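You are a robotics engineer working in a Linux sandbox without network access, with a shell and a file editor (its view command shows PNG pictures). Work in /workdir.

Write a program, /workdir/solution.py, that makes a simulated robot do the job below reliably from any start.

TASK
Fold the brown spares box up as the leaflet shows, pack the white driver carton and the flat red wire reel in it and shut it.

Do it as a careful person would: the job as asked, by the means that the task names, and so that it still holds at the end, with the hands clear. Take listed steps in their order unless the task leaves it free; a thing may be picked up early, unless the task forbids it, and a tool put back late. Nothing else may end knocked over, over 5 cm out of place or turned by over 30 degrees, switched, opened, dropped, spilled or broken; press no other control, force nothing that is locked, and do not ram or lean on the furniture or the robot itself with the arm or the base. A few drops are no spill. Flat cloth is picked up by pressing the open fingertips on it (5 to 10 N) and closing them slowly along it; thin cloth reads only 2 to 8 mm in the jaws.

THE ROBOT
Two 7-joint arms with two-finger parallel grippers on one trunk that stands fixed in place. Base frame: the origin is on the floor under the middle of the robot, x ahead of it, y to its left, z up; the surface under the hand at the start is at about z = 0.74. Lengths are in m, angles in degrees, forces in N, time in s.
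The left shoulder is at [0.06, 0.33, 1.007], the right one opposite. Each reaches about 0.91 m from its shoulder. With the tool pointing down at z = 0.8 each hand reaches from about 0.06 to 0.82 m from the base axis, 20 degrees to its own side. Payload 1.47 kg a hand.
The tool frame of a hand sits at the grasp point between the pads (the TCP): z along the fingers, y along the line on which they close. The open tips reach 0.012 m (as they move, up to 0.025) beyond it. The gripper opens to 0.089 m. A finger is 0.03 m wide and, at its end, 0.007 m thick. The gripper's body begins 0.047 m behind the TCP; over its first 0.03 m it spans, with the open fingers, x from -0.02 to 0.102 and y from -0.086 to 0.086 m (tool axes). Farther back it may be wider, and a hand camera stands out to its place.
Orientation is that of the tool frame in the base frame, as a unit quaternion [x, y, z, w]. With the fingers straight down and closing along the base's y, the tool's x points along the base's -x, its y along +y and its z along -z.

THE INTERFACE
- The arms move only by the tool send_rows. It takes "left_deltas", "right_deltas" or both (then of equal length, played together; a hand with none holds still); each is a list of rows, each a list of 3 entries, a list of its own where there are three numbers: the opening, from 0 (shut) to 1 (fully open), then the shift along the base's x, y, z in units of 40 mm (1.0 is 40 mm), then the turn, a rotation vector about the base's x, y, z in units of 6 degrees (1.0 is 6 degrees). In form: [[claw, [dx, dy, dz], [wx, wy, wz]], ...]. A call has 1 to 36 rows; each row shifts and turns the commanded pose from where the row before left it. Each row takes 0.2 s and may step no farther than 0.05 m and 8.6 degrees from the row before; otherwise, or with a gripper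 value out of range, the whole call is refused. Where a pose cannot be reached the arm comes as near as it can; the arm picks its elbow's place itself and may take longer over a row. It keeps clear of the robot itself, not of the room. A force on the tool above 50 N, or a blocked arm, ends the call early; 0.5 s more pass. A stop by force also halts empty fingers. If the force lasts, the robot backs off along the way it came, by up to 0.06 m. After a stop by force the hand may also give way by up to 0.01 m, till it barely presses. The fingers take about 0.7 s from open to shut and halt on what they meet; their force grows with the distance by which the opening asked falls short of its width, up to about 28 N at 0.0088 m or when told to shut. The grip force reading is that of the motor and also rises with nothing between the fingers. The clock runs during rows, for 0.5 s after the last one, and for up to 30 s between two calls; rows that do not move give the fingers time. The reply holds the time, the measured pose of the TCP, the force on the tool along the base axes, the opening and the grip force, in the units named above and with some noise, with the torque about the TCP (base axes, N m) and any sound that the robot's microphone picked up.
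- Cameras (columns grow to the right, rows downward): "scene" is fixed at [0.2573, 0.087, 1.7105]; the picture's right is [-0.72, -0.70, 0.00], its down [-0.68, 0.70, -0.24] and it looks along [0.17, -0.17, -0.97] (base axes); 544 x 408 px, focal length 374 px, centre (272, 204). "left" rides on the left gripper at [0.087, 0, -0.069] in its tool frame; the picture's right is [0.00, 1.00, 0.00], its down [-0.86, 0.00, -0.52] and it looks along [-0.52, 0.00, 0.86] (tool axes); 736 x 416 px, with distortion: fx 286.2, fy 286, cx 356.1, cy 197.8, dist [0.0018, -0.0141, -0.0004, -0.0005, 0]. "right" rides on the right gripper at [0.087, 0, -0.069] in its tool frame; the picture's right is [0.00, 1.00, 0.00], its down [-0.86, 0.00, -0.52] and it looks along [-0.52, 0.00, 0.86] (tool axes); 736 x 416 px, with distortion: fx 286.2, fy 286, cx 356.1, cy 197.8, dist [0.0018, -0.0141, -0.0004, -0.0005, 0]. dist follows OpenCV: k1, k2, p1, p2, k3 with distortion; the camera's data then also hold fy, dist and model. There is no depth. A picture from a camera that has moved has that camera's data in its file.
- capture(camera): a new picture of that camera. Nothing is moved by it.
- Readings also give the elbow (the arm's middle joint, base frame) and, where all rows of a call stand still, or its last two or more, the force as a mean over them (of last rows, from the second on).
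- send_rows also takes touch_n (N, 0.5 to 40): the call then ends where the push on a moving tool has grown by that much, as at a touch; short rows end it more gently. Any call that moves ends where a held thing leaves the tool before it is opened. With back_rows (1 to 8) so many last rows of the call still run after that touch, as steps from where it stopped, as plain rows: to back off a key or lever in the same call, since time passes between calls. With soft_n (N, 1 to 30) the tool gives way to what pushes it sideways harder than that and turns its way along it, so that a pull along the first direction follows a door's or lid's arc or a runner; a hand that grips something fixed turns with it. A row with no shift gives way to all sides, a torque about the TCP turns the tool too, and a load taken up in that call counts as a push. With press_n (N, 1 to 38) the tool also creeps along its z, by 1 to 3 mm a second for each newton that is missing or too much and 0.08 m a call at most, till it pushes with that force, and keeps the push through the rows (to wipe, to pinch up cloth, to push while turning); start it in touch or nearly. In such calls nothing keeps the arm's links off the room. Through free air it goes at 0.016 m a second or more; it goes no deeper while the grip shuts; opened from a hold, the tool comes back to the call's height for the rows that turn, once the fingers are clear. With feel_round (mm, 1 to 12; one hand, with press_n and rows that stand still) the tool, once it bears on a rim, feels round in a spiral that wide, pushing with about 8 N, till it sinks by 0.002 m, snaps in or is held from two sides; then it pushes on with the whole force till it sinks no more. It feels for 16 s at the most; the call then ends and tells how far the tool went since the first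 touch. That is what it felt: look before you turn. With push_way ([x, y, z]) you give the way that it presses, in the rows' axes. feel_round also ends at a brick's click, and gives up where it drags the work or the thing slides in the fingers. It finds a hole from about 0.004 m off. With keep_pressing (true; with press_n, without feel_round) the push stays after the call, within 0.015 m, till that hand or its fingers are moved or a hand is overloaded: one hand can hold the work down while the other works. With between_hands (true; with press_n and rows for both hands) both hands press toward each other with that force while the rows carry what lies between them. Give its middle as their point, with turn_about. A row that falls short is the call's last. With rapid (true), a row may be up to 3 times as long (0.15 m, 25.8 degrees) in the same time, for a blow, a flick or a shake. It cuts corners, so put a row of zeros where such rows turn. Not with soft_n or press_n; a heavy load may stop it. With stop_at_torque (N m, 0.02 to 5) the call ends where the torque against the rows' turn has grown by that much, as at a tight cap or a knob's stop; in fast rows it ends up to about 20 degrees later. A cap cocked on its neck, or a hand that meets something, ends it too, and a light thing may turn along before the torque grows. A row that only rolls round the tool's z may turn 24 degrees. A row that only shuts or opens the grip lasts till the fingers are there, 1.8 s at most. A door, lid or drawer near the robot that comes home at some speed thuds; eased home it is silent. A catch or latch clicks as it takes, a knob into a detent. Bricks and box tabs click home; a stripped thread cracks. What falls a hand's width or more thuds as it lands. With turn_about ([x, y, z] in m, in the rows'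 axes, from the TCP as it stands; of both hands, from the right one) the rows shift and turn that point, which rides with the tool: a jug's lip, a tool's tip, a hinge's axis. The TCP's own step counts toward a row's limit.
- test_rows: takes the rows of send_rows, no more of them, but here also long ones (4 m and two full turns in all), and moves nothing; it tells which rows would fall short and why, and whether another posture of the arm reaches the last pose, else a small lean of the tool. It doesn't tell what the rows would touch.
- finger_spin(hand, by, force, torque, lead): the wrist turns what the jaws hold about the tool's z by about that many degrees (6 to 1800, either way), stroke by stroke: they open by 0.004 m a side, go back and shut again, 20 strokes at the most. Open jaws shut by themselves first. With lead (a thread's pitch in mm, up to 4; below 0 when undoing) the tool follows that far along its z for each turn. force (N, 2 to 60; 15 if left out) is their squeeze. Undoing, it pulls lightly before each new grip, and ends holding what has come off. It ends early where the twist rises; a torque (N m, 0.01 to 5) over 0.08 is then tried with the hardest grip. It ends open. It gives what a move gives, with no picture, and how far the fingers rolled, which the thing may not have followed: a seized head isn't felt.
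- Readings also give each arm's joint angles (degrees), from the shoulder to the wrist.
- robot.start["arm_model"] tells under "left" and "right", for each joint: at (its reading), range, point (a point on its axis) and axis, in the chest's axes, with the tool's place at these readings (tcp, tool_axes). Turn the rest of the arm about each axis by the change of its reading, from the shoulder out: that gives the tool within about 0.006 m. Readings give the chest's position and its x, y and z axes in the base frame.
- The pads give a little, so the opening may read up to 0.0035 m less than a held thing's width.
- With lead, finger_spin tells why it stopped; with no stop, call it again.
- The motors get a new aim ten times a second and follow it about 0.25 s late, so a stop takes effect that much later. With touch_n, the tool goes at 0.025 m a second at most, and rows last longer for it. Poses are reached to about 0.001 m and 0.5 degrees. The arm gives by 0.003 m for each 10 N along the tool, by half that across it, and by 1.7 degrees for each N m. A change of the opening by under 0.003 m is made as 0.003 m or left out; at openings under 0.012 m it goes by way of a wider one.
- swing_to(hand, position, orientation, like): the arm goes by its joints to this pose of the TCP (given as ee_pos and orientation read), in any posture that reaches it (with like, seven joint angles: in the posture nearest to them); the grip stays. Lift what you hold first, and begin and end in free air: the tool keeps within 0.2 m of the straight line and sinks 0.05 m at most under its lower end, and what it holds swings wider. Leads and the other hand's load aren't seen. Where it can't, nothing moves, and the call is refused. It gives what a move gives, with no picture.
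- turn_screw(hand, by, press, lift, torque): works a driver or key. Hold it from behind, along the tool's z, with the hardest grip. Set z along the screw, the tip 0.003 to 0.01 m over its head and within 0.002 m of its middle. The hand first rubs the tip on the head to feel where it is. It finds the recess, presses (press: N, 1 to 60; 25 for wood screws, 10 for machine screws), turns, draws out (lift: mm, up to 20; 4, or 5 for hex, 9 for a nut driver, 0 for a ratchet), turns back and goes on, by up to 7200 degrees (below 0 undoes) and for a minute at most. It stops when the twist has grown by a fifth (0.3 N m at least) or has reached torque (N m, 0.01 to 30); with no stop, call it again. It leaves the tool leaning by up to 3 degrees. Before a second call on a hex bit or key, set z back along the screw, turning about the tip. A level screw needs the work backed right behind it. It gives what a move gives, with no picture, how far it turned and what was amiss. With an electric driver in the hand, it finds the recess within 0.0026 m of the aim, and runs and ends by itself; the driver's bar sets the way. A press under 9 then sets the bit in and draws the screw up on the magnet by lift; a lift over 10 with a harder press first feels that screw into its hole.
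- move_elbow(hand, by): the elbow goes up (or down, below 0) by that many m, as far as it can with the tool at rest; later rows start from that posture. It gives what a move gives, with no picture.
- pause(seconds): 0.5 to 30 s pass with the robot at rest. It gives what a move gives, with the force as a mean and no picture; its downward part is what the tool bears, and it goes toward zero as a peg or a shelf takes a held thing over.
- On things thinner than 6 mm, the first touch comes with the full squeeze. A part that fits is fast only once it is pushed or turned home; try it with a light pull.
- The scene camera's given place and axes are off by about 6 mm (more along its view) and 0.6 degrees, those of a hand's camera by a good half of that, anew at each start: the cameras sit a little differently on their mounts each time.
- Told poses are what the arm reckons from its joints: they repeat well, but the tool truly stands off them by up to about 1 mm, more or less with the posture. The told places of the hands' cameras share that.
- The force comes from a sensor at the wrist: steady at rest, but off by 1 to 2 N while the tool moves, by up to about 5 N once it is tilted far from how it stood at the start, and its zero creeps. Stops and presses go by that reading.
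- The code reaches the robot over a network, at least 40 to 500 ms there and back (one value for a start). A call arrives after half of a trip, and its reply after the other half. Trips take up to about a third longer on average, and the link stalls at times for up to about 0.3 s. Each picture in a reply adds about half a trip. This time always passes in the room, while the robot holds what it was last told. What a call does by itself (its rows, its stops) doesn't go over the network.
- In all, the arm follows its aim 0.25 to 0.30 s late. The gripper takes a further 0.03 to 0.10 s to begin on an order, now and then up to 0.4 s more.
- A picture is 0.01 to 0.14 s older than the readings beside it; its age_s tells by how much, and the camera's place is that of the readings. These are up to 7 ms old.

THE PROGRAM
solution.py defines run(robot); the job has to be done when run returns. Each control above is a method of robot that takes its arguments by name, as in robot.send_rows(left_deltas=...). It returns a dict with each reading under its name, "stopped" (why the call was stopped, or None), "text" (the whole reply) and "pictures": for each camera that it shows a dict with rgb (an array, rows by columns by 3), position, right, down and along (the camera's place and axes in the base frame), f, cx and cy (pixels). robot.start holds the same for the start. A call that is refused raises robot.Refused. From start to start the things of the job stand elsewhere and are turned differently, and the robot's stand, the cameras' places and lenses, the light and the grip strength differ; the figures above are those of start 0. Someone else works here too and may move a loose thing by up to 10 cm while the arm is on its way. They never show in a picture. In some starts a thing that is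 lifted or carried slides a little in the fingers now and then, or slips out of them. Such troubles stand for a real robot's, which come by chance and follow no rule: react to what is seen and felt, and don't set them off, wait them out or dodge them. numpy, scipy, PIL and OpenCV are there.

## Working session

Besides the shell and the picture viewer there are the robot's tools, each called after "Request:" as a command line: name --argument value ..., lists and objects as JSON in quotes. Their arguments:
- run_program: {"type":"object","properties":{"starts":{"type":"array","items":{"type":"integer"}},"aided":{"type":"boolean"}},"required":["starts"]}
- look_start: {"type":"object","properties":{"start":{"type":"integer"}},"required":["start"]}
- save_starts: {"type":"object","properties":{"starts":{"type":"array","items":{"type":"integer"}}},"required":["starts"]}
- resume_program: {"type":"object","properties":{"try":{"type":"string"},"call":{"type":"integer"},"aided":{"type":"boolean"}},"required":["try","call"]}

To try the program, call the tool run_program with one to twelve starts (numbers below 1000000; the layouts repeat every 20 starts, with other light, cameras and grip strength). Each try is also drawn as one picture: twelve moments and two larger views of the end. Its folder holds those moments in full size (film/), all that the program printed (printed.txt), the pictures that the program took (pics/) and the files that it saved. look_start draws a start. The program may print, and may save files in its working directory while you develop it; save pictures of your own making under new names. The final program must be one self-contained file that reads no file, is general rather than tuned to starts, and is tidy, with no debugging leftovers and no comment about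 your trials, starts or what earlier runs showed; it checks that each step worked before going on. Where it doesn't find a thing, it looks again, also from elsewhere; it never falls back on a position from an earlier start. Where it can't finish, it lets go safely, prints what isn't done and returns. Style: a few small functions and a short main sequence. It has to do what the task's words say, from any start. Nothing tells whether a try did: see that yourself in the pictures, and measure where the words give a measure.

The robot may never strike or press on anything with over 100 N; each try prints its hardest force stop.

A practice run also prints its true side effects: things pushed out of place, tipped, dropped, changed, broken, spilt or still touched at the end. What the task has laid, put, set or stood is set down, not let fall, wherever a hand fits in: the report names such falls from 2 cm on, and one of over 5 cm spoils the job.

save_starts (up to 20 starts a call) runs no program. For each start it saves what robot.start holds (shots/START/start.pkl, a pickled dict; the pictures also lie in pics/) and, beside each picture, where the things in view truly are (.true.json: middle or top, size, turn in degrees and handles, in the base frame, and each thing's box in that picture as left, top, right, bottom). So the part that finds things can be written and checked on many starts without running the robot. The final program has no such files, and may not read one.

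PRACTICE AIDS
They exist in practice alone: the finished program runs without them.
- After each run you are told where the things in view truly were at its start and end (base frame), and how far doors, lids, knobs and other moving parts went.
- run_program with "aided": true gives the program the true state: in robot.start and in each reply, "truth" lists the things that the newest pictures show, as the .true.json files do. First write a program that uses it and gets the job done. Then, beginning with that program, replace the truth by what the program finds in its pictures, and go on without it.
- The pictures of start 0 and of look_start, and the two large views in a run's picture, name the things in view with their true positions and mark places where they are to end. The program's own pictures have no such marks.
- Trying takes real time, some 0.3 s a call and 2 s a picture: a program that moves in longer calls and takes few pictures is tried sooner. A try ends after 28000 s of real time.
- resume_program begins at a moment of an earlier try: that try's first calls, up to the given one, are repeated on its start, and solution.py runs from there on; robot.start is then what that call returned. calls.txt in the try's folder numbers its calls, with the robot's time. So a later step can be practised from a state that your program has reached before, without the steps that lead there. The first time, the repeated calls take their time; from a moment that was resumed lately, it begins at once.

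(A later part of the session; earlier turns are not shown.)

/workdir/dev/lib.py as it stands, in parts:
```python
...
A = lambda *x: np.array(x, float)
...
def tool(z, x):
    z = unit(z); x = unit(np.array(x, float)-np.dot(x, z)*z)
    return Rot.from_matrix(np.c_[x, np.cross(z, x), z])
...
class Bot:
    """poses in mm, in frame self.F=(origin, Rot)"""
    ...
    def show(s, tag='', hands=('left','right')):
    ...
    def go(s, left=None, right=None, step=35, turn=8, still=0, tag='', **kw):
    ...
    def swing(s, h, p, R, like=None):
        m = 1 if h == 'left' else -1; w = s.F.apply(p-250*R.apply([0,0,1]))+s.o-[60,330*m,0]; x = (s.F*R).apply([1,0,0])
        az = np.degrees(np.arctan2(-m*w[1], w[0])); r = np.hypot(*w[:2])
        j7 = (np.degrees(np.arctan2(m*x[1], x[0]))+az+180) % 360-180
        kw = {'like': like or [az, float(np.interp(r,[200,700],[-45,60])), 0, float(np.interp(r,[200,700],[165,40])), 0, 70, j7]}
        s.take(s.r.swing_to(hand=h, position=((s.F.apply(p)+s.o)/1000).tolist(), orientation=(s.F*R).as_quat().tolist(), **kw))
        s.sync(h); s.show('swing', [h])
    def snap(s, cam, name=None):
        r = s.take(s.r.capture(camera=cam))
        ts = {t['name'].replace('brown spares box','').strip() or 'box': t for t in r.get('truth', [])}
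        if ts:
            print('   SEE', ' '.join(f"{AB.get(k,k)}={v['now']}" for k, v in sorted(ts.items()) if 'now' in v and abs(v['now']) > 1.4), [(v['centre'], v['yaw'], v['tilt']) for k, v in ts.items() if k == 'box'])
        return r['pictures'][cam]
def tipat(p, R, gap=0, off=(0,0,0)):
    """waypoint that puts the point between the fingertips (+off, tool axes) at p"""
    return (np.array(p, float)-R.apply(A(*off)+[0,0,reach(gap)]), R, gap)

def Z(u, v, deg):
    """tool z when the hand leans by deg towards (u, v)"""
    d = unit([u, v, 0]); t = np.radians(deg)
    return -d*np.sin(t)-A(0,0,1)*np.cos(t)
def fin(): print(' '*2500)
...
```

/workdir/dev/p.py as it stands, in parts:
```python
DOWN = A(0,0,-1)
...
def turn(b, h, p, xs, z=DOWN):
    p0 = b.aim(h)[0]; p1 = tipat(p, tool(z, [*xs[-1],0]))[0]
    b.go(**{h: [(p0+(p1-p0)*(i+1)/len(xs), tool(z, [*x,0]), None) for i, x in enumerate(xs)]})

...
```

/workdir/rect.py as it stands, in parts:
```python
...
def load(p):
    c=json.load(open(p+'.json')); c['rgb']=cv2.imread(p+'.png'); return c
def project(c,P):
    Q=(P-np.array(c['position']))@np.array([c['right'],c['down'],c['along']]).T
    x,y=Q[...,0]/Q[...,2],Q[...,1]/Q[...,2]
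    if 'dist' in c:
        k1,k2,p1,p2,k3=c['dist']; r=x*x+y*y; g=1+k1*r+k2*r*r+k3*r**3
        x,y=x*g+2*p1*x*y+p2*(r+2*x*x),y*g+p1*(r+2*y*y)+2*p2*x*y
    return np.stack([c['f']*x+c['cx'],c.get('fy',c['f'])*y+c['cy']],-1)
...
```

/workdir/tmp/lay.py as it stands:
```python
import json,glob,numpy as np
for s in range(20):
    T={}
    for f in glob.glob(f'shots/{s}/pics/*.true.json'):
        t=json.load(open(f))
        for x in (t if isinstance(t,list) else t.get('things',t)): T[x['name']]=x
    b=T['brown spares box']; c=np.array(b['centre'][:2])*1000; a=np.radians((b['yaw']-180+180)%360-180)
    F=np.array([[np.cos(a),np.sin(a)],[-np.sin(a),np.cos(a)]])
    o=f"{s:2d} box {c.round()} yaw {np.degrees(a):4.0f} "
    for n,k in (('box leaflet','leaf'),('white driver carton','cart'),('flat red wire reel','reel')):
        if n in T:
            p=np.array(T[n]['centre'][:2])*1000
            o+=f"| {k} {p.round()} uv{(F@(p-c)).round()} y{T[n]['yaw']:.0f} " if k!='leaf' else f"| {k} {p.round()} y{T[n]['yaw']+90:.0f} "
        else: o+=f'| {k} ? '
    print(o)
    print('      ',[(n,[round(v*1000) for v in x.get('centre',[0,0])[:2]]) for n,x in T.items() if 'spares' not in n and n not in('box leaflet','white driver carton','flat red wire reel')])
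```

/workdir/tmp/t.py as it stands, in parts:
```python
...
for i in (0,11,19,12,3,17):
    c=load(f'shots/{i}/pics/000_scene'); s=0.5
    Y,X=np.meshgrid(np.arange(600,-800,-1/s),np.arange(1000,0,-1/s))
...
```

View /workdir/tmp/m.png

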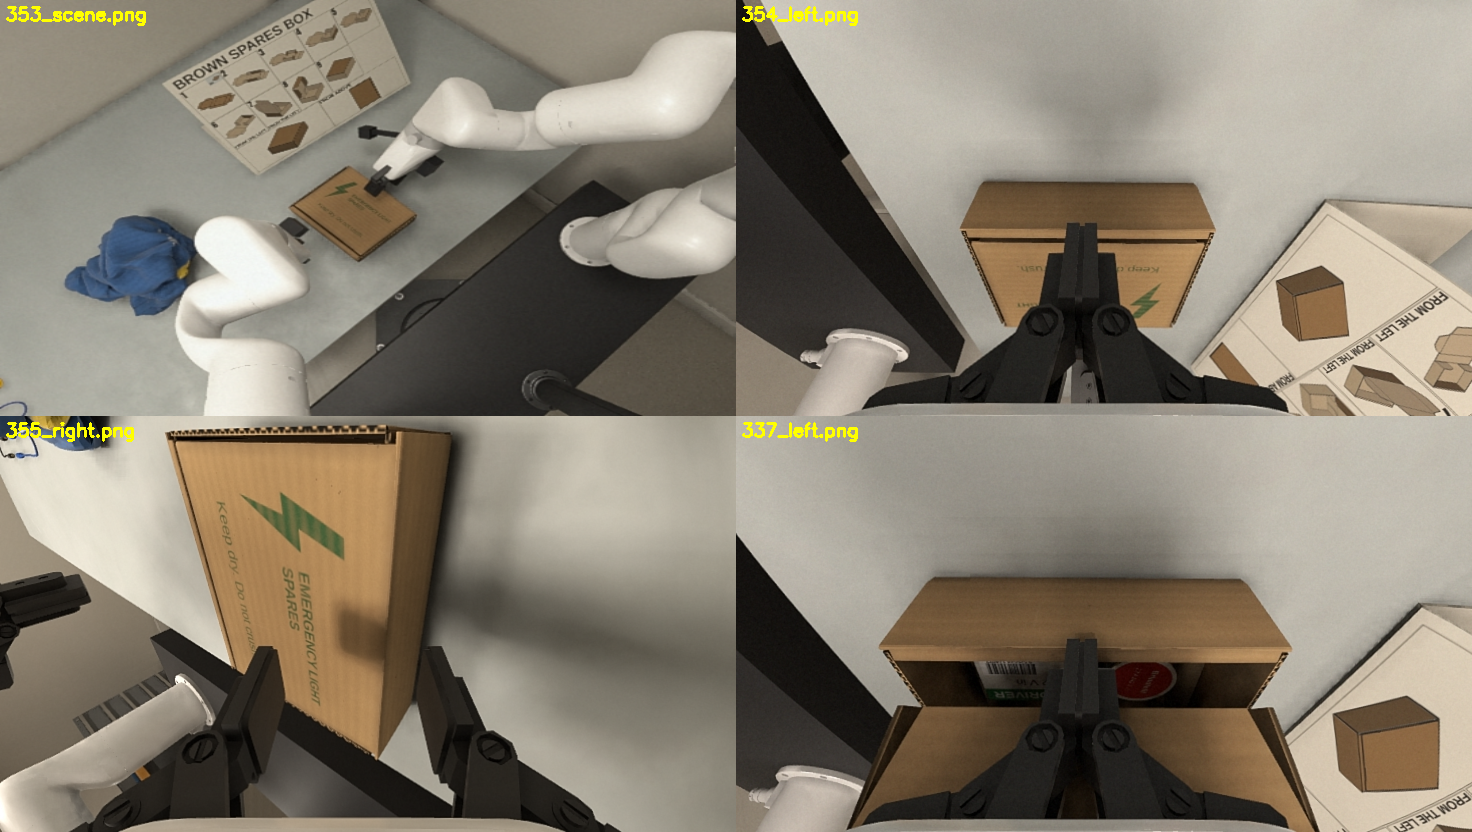

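```bash
cd /workdir; python3 - <<'E'
import cv2,glob,numpy as np
ims=[]
for i in range(20):
    im=cv2.resize(cv2.imread(f'shots/{i}/pics/000_right.png'),(368,208),interpolation=cv2.INTER_AREA); cv2.putText(im,str(i),(3,14),0,0.5,(0,255,255),1); ims.append(im)
cv2.imwrite('tmp/m.png',np.vstack([np.hstack(ims[i:i+4]) for i in range(0,20,4)]))
E
python3 tmp/lay.py | cut -c1-170
```

```text
 0 box [ 463. -128.] yaw  -11 | leaf ? | cart [403. 142.] uv[-110.  254.] y-105 | reel [507. 115.] uv[ -3. 247.] y-106 
       [('blue workshop t-shirt', [628, 308])]
 1 box [ 452. -155.] yaw   -5 | leaf ? | cart [385. 108.] uv[-90. 256.] y44 | reel [510.  82.] uv[ 37. 241.] y-85 
       [('blue workshop t-shirt', [628, 308])]
 2 box [ 468. -173.] yaw   -6 | leaf ? | cart [354. 113.] uv[-143.  273.] y61 | reel [468. 126.] uv[-31. 297.] y-73 
       [('blue workshop t-shirt', [628, 358])]
 3 box [ 410. -131.] yaw    1 | leaf ? | cart [314. 166.] uv[-91. 299.] y118 | reel [443. 146.] uv[ 38. 276.] y-95 
       [('blue workshop t-shirt', [578, 358])]
 4 box [ 458. -166.] yaw    8 | leaf [ 724. -130.] y15 | cart [400. 123.] uv[-17. 294.] y112 | reel [503.  99.] uv[ 81. 256.] y-79 
       []
 5 box [ 400. -166.] yaw    3 | leaf ? | cart [301.  95.] uv[-85. 266.] y130 | reel [426. 161.] uv[ 43. 325.] y-89 
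       [('blue workshop t-shirt', [578, 358])]
 6 box [ 413. -108.] yaw  -20 | leaf ? | cart [335. 160.] uv[-165.  225.] y133 | reel [447. 158.] uv[-59. 262.] y-82 
       []
 7 box [ 408. -169.] yaw  -16 | leaf [ 675. -111.] y3 | cart [329. 162.] uv[-167.  296.] y166 | reel [417. 160.] uv[-82. 319.] y-88 
       [('blue workshop t-shirt', [578, 358])]
 8 box [ 418. -163.] yaw   12 | leaf [ 679. -114.] y10 | cart [311. 187.] uv[-32. 365.] y74 | reel [412. 136.] uv[ 56. 294.] y-71 
       []
 9 box [ 452. -196.] yaw    6 | leaf ? | cart [394. 100.] uv[-27. 300.] y-145 | reel [510.  74.] uv[ 86. 262.] y-86 
       []
10 box [415. -68.] yaw   -3 | leaf [682. -64.] y-10 | cart [332. 226.] uv[-98. 289.] y-3 | reel [435. 183.] uv[  7. 252.] y-95 
       []
11 box [ 402. -114.] yaw  -25 | leaf [ 669. -181.] y-6 | cart [301. 177.] uv[-215.  221.] y-15 | reel [415. 142.] uv[-96. 238.] y-90 
       [('blue workshop t-shirt', [578, 358])]
12 box [456. -31.] yaw   -7 | leaf [740. -61.] y-4 | cart [394. 244.] uv[-95. 265.] y-33 | reel [518. 226.] uv[ 30. 263.] y-86 
       [('blue workshop t-shirt', [628, 407])]
13 box [ 410. -175.] yaw  -13 | leaf ? | cart [315. 125.] uv[-160.  271.] y111 | reel [452. 123.] uv[-26. 300.] y-112 
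       []
14 box [ 413. -205.] yaw  -18 | leaf ? | cart [363. 183.] uv[-167.  354.] y-96 | reel [469. 170.] uv[-63. 374.] y-57 
       []
15 box [404. -36.] yaw   -2 | leaf [680. -31.] y-5 | cart [330. 243.] uv[-84. 276.] y-169 | reel [469. 222.] uv[ 56. 260.] y-81 
       []
16 box [ 401. -145.] yaw    1 | leaf [ 666. -143.] y4 | cart [335. 154.] uv[-61. 300.] y113 | reel [421. 117.] uv[ 25. 262.] y-83 
       [('blue workshop t-shirt', [578, 358])]
17 box [ 452. -237.] yaw  -11 | leaf [ 712. -221.] y2 | cart [363.  65.] uv[-145.  279.] y68 | reel [462. 123.] uv[-59. 355.] y-73 
       []
18 box [ 410. -123.] yaw   11 | leaf [681.  11.] y5 | cart [347. 224.] uv[  4. 353.] y172 | reel [437. 189.] uv[ 86. 301.] y-99 
       []
19 box [ 534. -297.] yaw   25 | leaf ? | cart [414.  83.] uv[ 52. 395.] y142 | reel [543.  41.] uv[151. 303.] y-101 
       []
```

View /workdir/tmp/m.png

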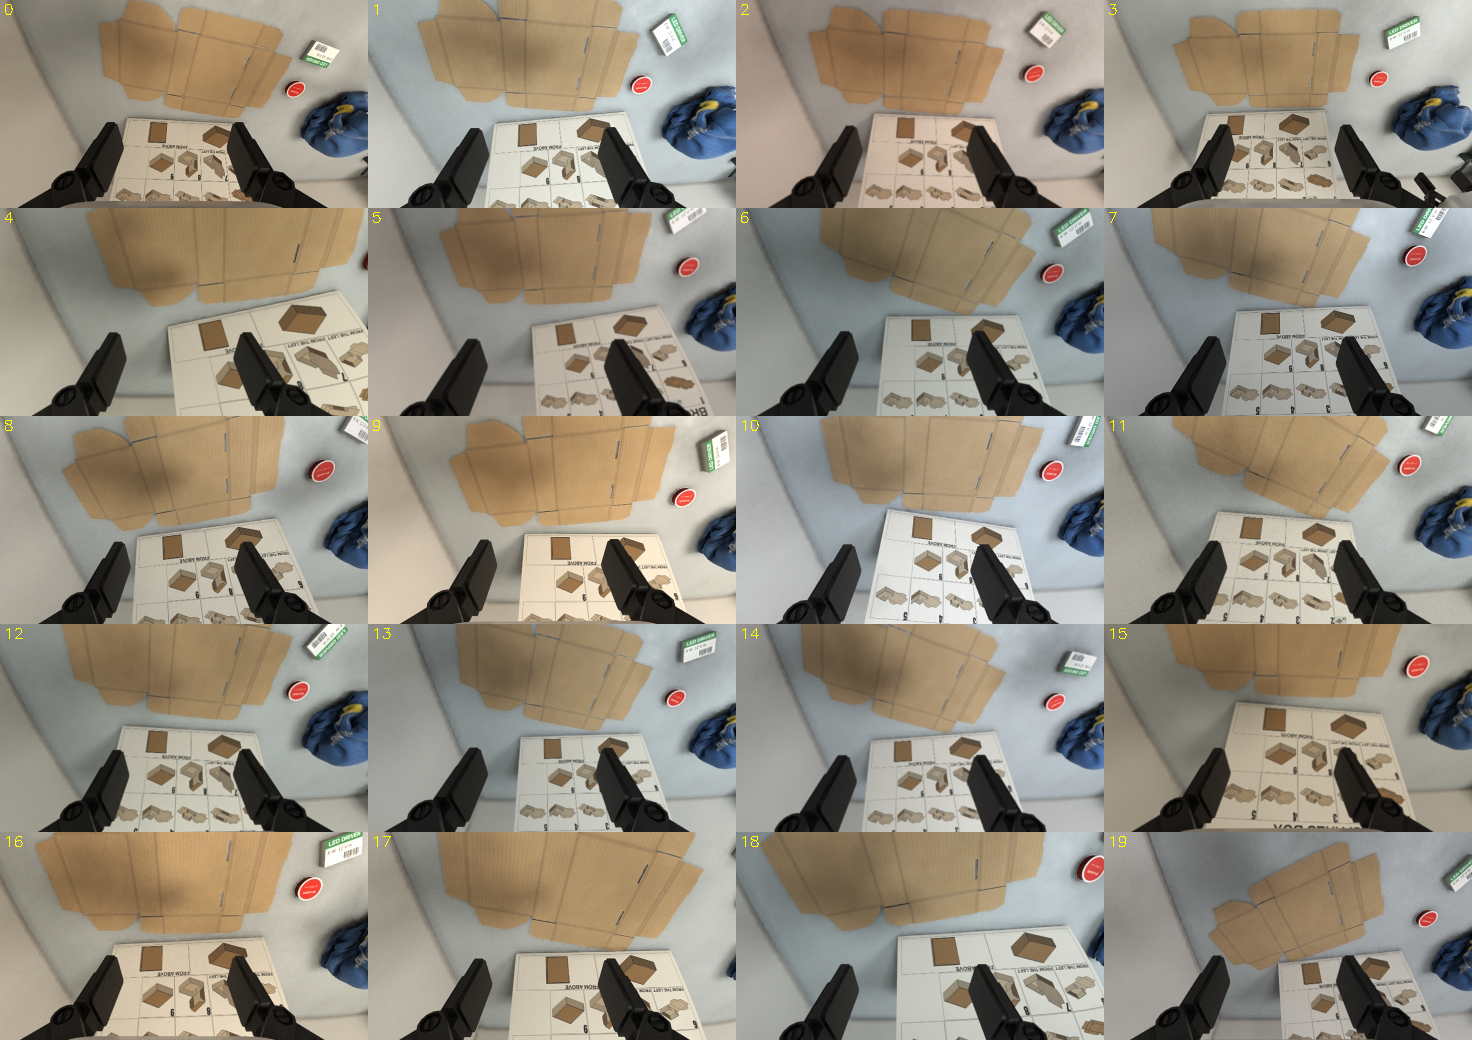

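```bash
cd /workdir; cat > dev/e21.py <<'E'
import re
def run(robot):
    b = Bot(robot); b.o = A(0,0,740); h = 'right'
    def test(pts, tag):
        rows = b.rows(h, pts, 10, 6)[0]
        n = len(rows)
        rows = b.rows(h, pts, 10, 6, [3]*(len(pts)-1)+[36-3*(len(pts)-1)])[0]
        r = robot.test_rows(right_deltas=rows); print(tag, r['text'][:330].replace('\n',' '))
    R = tool(DOWN,[1,0,0])
    b.swing(h, *tipat([340,-250,120], R)[:2])
    for y in (-130,-180,-230,-280,-330):
        test([tipat([330,y,5],R), tipat([165,y,5],R)], f'y{y}')
    R6 = tool(Z(-1,0,6),[1,0,0])
    for y in (-230,-280):
        test([tipat([330,y,14],R6), tipat([165,y,14],R6)], f'lean y{y}')
    b.go(right=[tipat([300,-270,30],R)]); b.go(right=[tipat([225,-270,12],R)], step=8, tag='in'); b.snap('scene')
    b.go(right=[tipat([300,-270,60],R)], step=8, tag='out')
    b.go(right=[tipat([400,-270,130],R)])
    turn(b, h, [450,-200,130], [(1,1),(0,1),(-1,1),(-1,0)]); b.show('far',[h])
    R = tool(DOWN,[-1,0,0])
    test([tipat([550,-200,5],R), tipat([550,-530,5],R)], 'far')
    fin()
E
./mk p e21
```

```text
(no output)
```

Request:
run_program --starts '[5]'

```text
start 5: the program ran to its end; ended at 19 s after 15 calls; force stops 0; side effects: pressed on wallx- with the arm or base; picture: runs/035_start5/film.png
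truly, at the start (base frame, m): brown spares box middle [0.4, -0.166, 0.741], turned -177.0 degrees; white driver carton middle [0.301, 0.095, 0.748], turned 130.0 degrees; brown spares box inside top [0.4, -0.168, 0.743], turned -177.0 degrees; flat red wire reel middle [0.426, 0.161, 0.748], turned -89.0 degrees; brown spares box back wall middle [0.406, -0.27, 0.741], turned to -0.0 degrees (shut 90.0, open 0.0); brown spares box inner wall middle [0.391, -0.001, 0.741], turned to -0.0 degrees (shut 90.0, open 0.0); blue workshop t-shirt middle [0.578, 0.358, 0.784], its own corners (two of the hem, then the upper outer ends) [[0.672, 0.366, 0.744], [0.568, 0.339, 0.742], [0.658, 0.487, 0.752], [0.647, 0.298, 0.741]], the middle of its top edge [0.467, 0.39, 0.744], 12% lying open; brown spares box right back ear middle [0.287, -0.275, 0.741], turned to 0.0 degrees (shut 90.0, open 0.0); brown spares box left back ear middle [0.525, -0.262, 0.741], turned to 0.0 degrees (shut 90.0, open 0.0); brown spares box right side middle [0.281, -0.172, 0.741], turned to -0.0 degrees (shut 90.0, open 0.0); brown spares box left side middle [0.519, -0.159, 0.741], turned to -0.0 degrees (shut 90.0, open 0.0); brown spares box wall top middle [0.393, -0.031, 0.741], turned to -0.0 degrees (shut 90.0, open 0.0); brown spares box lid middle [0.412, -0.369, 0.741], turned to 0.0 degrees (shut 90.0, open 0.0); brown spares box front wall middle [0.395, -0.062, 0.741], turned to -0.0 degrees (shut 90.0, open 0.0); brown spares box right lid wing middle [0.304, -0.378, 0.741], turned to 0.0 degrees (shut 90.0, open 0.0); brown spares box left lid wing middle [0.52, -0.366, 0.741], turned to 0.0 degrees (shut 90.0, open 0.0)
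truly, at the end (base frame, m): brown spares box middle [0.4, -0.166, 0.741], turned -177.0 degrees; white driver carton middle [0.301, 0.095, 0.748], turned 130.0 degrees; brown spares box inside top [0.4, -0.168, 0.743], turned -177.0 degrees; flat red wire reel middle [0.426, 0.161, 0.748], turned -89.0 degrees; brown spares box back wall middle [0.406, -0.27, 0.741], turned to -0.0 degrees (shut 90.0, open 0.0); brown spares box left back ear middle [0.525, -0.262, 0.741], turned to 0.0 degrees (shut 90.0, open 0.0); brown spares box lid middle [0.412, -0.369, 0.741], turned to 0.0 degrees (shut 90.0, open 0.0); brown spares box left side middle [0.519, -0.159, 0.741], turned to -0.0 degrees (shut 90.0, open 0.0); brown spares box right back ear middle [0.287, -0.275, 0.741], turned to 0.0 degrees (shut 90.0, open 0.0); brown spares box left lid wing middle [0.52, -0.366, 0.741], turned to 0.0 degrees (shut 90.0, open 0.0); brown spares box right side middle [0.281, -0.172, 0.741], turned to -0.0 degrees (shut 90.0, open 0.0); brown spares box right lid wing middle [0.304, -0.378, 0.741], turned to 0.0 degrees (shut 90.0, open 0.0); brown spares box front wall middle [0.395, -0.062, 0.741], turned to -0.0 degrees (shut 90.0, open 0.0); brown spares box left front ear middle [0.514, -0.057, 0.741], turned to -0.0 degrees (shut 90.0, open 0.0); brown spares box lid flap middle [0.417, -0.463, 0.741], turned to 0.0 degrees (shut 90.0, open 0.0); brown spares box wall top middle [0.393, -0.031, 0.741], turned to -0.0 degrees (shut 90.0, open 0.0)
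truly, parts that move: brown spares box back wall turns from 90 (shut) to 0 (open) degrees: -0 at the start, -0 to -0 on the way, -0 at the end; brown spares box inner wall turns from 90 (shut) to 0 (open) degrees: -0 at the start, -0 to -0 on the way, -0 at the end; brown spares box right back ear turns from 90 (shut) to 0 (open) degrees: 0 at the start, 0 to 0 on the way, 0 at the end; brown spares box left back ear turns from 90 (shut) to 0 (open) degrees: 0 at the start, 0 to 0 on the way, 0 at the end; brown spares box right side turns from 90 (shut) to 0 (open) degrees: -0 at the start, -0 to -0 on the way, -0 at the end; brown spares box left side turns from 90 (shut) to 0 (open) degrees: -0 at the start, -0 to -0 on the way, -0 at the end; brown spares box wall top turns from 90 (shut) to 0 (open) degrees: -0 at the start, -0 to -0 on the way, -0 at the end; brown spares box lid turns from 90 (shut) to 0 (open) degrees: 0 at the start, 0 to 0 on the way, 0 at the end
```

```bash
cd /workdir; ./last 40 400
```

```text
runs/035_start5
[3.6] swing | r tip[ 339.9 -249.9  132.1] F[-0.1  0.   0.1] g88.7 q[-1,-31,17,159,12,52,6]
y-130 every row is in reach
y-180 right hand would fall short: row 33 (row 33: the arm would meet the robot's body; short by 0.004 m and 0.0 degrees; another posture of the arm reaches the last pose)
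y-230 right hand would fall short: row 29, 30, 31, 32, 33, 34, 35, 36 (row 29: the arm would meet the robot's body; short by 0.005 m and 0.0 degrees; another posture of the arm reaches the last pose)
y-280 right hand would fall short: row 23, 24, 25, 26, 27, 28, 29, 30, 31, 32, 33, 34, 35, 36 (row 23: the arm would meet the robot's body; short by 0.005 m and 0.0 degrees; no clear posture reaches the last pose from here; it does with the tool turned by [-15.0, 0.0, 0.0] degrees about the base axes)
y-330 right hand would fall short: row 22, 23, 24, 25, 26, 27, 28, 29, 30, 31, 32, 33, 34, 35, 36 (row 22: the arm would meet the robot's body; short by 0.005 m and 0.0 degrees; no clear posture reaches the last pose from here; it does with the tool turned by [0.0, 15.0, 0.0] degrees about the base axes)
lean y-230 right hand would fall short: row 22, 23, 24, 25, 26, 27, 28, 29, 30, 31, 32, 33, 34, 35, 36 (row 22: the arm would meet the robot's body; short by 0.004 m and 0.0 degrees; another posture of the arm reaches the last pose)
lean y-280 right hand would fall short: row 18, 19, 20, 21, 22, 23, 24, 25, 26, 27, 28, 29, 30, 31, 32, 33, 34, 35, 36 (row 18: the arm would meet the robot's body; short by 0.005 m and 0.0 degrees; no clear posture reaches the last pose from here; it does with the tool turned by [-15.0, 0.0, -2.0] degrees about the base axes)
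[9.5] in | r tip[ 300.7 -280.1   26.5] F[ 0.  -0.5 -0.1] g0.0 q[57,-33,-56,170,-47,41,46] STOP 1 (right hand): the arm was blocked (forearm on something ou
[13.8] out | r tip[ 300.3 -281.6   41. ] F[-0.2 -0.1  0. ] g0.0 q[53,-35,-49,170,-42,45,43] STOP 4 (right hand): the arm was blocked (forearm on something ou
[19.1]  | r tip[ 421.2 -247.7  129.3] F[0. 0. 0.] g0.0 q[81,-32,-65,142,-34,58,-27] STOP 11 (right hand): the arm was blocked (forearm on something o
[19.1] far | r tip[ 421.2 -247.7  129.3] F[0. 0. 0.] g0.0 q[81,-32,-65,142,-34,58,-27] STOP 11 (right hand): the arm was blocked (forearm on something o
far every row is in reach
```

```bash
cd /workdir; cat runs/035_start5/calls.txt; python3 - <<'E'
import cv2,glob,numpy as np
fs=sorted(glob.glob('runs/035_start5/film/*.png'))
print(fs)
cv2.imwrite('tmp/m.png',np.hstack([cv2.imread(fs[i]) for i in (3,6)]))
E
cat kin.py
```

```text
1 3.6 s swing_to
2 3.8 s test_rows
3 4.0 s test_rows
4 4.2 s test_rows
5 4.4 s test_rows
6 4.5 s test_rows
7 4.8 s test_rows
8 4.9 s test_rows
9 6.2 s send_rows
10 9.5 s send_rows
11 9.7 s capture
12 13.8 s send_rows
13 15.2 s send_rows
14 19.1 s send_rows
15 19.3 s test_rows
['runs/035_start5/film/00_0s.png', 'runs/035_start5/film/01_0s.png', 'runs/035_start5/film/02_6s.png', 'runs/035_start5/film/03_6s.png', 'runs/035_start5/film/04_6s.png', 'runs/035_start5/film/05_10s.png', 'runs/035_start5/film/06_10s.png', 'runs/035_start5/film/07_15s.png', 'runs/035_start5/film/08_15s.png', 'runs/035_start5/film/09_15s.png', 'runs/035_start5/film/10_19s.png', 'runs/035_start5/film/11_19s.png']
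import numpy as np, pickle
from scipy.spatial.transform import Rotation as Rot
S0=pickle.load(open('/workdir/shots/0/start.pkl','rb'))
def fk(h,q,S=S0):
    m=S['arm_model'][h]; P=np.array(m['point'])+S['chest position']; X=np.array(m['axis']); X/=np.linalg.norm(X,axis=1)[:,None]
    tcp=np.array(m['tcp'])+S['chest position']; R=Rot.from_matrix(np.array(m['tool_axes']).T)
    P=np.vstack([P,tcp])
    for i in range(7):
        r=Rot.from_rotvec(X[i]*np.radians(q[i]-m['at'][i]))
        P[i+1:]=r.apply(P[i+1:]-P[i])+P[i]; X[i+1:]=r.apply(X[i+1:]) if i<6 else X[i+1:]; R=r*R
    return P,X,R
def jac(h,q,at=None):
    P,X,R=fk(h,q); at=P[7] if at is None else at
    return np.vstack([np.cross(X,at-P[:7]).T,X.T])
if __name__=='__main__':
    np.set_printoptions(precision=3,suppress=True,linewidth=200)
    for h in ('left','right'):
        P,X,R=fk(h,np.zeros(7)); print(h); print(np.c_[P[:7],X],P[7]); print(R.as_matrix())
```

View /workdir/tmp/m.png

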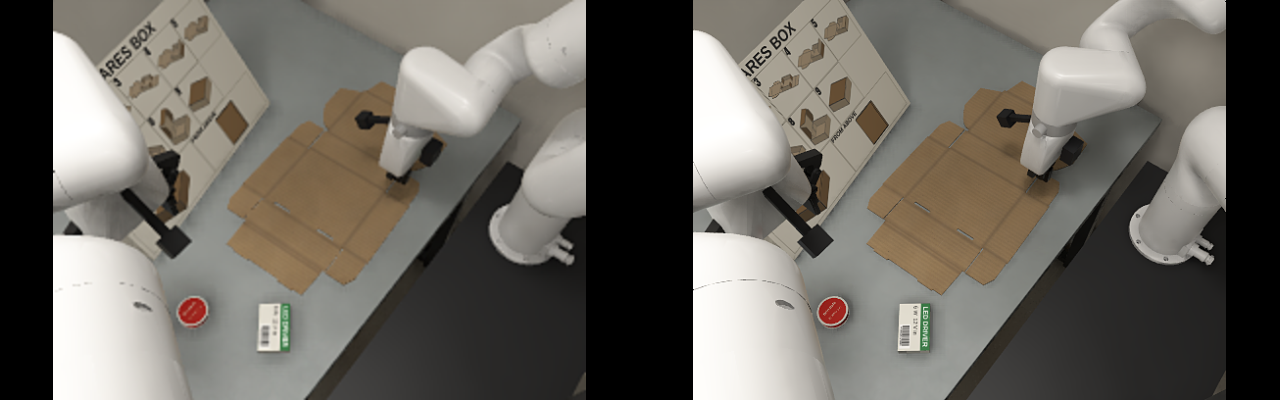

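```bash
cd /workdir; python3 - <<'E'
import cv2,glob,numpy as np
from rect import *
ims=[]
xs=np.arange(0.85,0.12,-0.0035); ys=np.arange(0.85,-0.75,-0.0035)
Y,X=np.meshgrid(ys,xs); P=np.stack([X,Y,0*X+0.74],-1)
for i in (0,1,2,3,5,8,10,12,14,15,18,19):
    c=load(f'shots/{i}/pics/000_scene'); m=project(c,P).astype(np.float32)
    im=cv2.remap(c['rgb'],m[...,0],m[...,1],cv2.INTER_LINEAR)
    for y in np.arange(-0.6,0.81,0.2):
        for x in (0.2,0.4,0.6,0.8): cv2.circle(im,(int((0.85-y)/0.0035),int((0.85-x)/0.0035)),2,(0,0,255) if abs(y)<.01 else (255,255,0),-1)
    cv2.putText(im,str(i),(3,14),0,0.5,(0,255,255),1); ims.append(im)
cv2.imwrite('tmp/m.png',np.vstack([np.hstack(ims[i:i+3]) for i in range(0,12,3)]))
E
```

```text
(no output)
```

View /workdir/tmp/m.png

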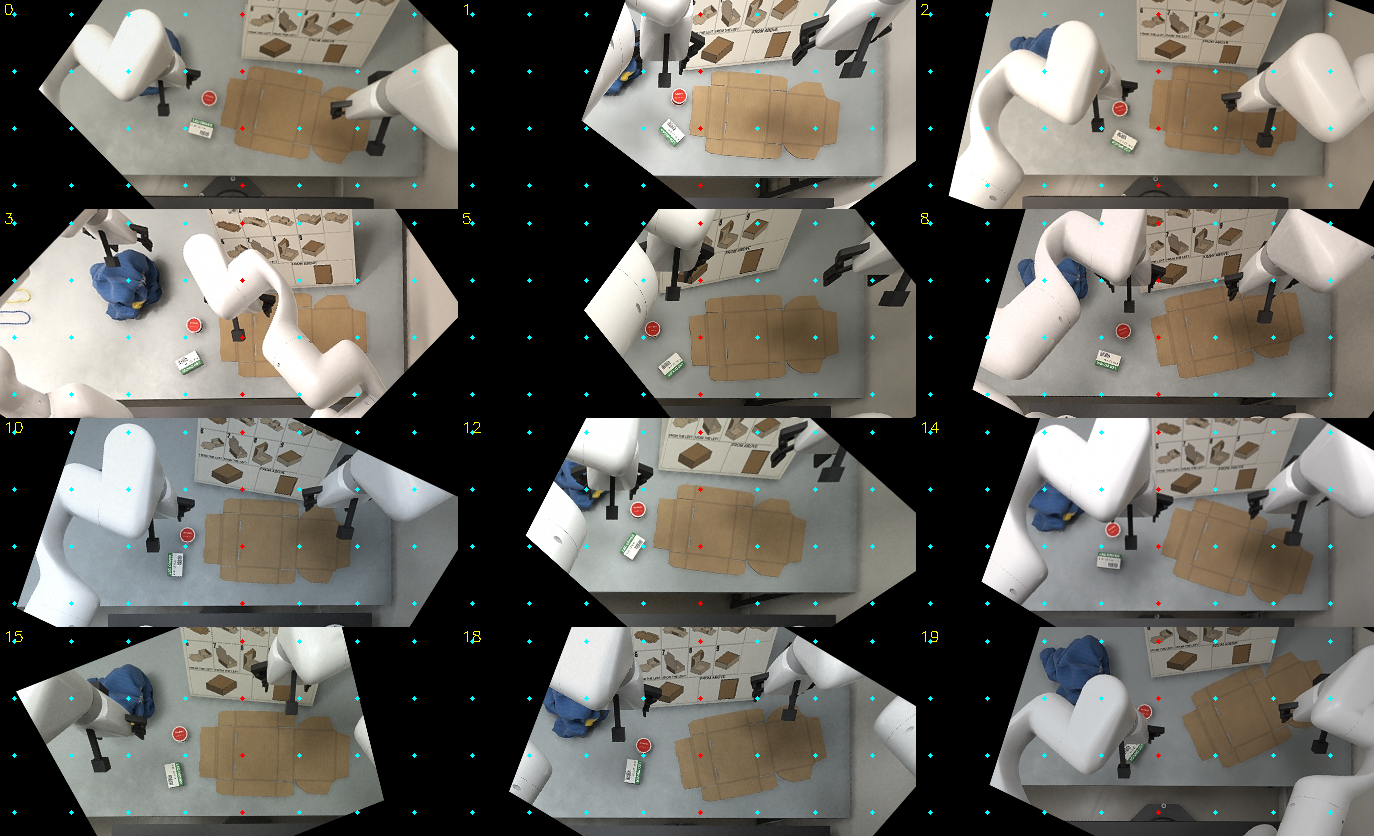

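```bash
cd /workdir; python3 - <<'E'
import pickle,numpy as np
for i in range(20):
    s=pickle.load(open(f'shots/{i}/start.pkl','rb'))
    f=lambda k:[round(x*1000) for x in s[k]]
    print(i,f('left_ee_pos'),f('right_ee_pos'),f('right_elbow'),[round(x) for x in s['right_joint angles']])
print(list(s.keys())); print({k:(v if k!='rgb' else v.shape) for k,v in s['pictures']['left'].items()})
E
grep -rh "STOP" runs/0{27,31,32,35}*/printed.txt | head -0; grep -h '^#LOG' runs/034_start0/printed.txt | head -3 | cut -c1-600
```

```text
0 [490, 212, 974] [395, -240, 1061] [55, -492, 1256] [75, -40, -43, 125, -26, 87, -139]
1 [431, 167, 1000] [425, -182, 1039] [84, -438, 1283] [82, -27, -49, 121, -20, 78, -140]
2 [443, 133, 1025] [408, -219, 1066] [68, -472, 1269] [78, -35, -45, 121, -24, 86, -139]
3 [594, 218, 980] [363, -147, 1082] [33, -415, 1291] [59, -26, -22, 121, -10, 84, -139]
4 [450, 112, 1011] [527, -329, 976] [123, -457, 1269] [95, -28, -83, 115, -29, 71, -157]
5 [432, 168, 1042] [404, -227, 1077] [65, -479, 1265] [78, -37, -44, 120, -24, 88, -139]
6 [433, 163, 1064] [412, -212, 1050] [72, -469, 1270] [79, -34, -46, 123, -24, 83, -138]
7 [436, 157, 1055] [427, -180, 1063] [87, -437, 1283] [83, -27, -49, 117, -20, 82, -139]
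8 [452, 101, 990] [416, -203, 1023] [76, -462, 1273] [80, -32, -48, 126, -24, 78, -138]
9 [384, 77, 1066] [439, -291, 1026] [46, -459, 1275] [66, -32, -49, 125, -24, 78, -153]
10 [400, 233, 1073] [429, -174, 1058] [56, -381, 1300] [56, -18, -28, 118, -8, 78, -149]
11 [426, 182, 1018] [424, -187, 1056] [85, -446, 1280] [82, -29, -48, 119, -22, 82, -139]
12 [423, 326, 1020] [483, -92, 1045] [111, -302, 1299] [25, 1, 5, 103, 0, 76, -150]
13 [374, 118, 1081] [381, -263, 1082] [3, -451, 1273] [53, -35, -30, 125, -17, 87, -150]
14 [383, 82, 1079] [393, -245, 1071] [35, -471, 1268] [67, -36, -38, 124, -21, 86, -144]
15 [369, 279, 1083] [496, -105, 1041] [117, -303, 1298] [16, 2, 11, 102, 0, 76, -152]
16 [490, 213, 1000] [426, -181, 1002] [86, -437, 1284] [82, -27, -51, 126, -22, 72, -139]
17 [438, 149, 1021] [453, -353, 978] [56, -507, 1246] [73, -40, -63, 128, -36, 76, -153]
18 [406, 222, 1082] [494, -168, 980] [101, -314, 1301] [16, -2, 4, 117, 0, 65, -160]
19 [389, 47, 1068] [446, -382, 1053] [46, -233, 1288] [-61, -26, 43, 120, 17, 80, 156]
['stopped', 'text', 'time_s', 'left_ee_pos', 'left_orientation', 'left_ft_force', 'left_ft_torque', 'left_opening', 'left_gripper_force', 'left_joint angles', 'left_elbow', 'right_ee_pos', 'right_orientation', 'right_ft_force', 'right_ft_torque', 'right_opening', 'right_gripper_force', 'right_joint angles', 'right_elbow', 'chest position', 'chest axes', 'pictures', 'arm_model']
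{'position': array([0.3013, 0.0451, 1.1376]), 'right': array([ 9.0e-04,  1.0e+00, -1.6e-03]), 'down': array([ 0.8559, -0.    ,  0.5172]), 'along': array([ 0.5172, -0.0018, -0.8559]), 'f': 286.2, 'cx': 356.1, 'cy': 197.8, 'fy': 286.0, 'dist': array([ 0.0018, -0.0141, -0.0004, -0.0005,  0.    ]), 'model': 'radial', 'age_s': 0.023, 'rgb': (416, 736, 3)}
```

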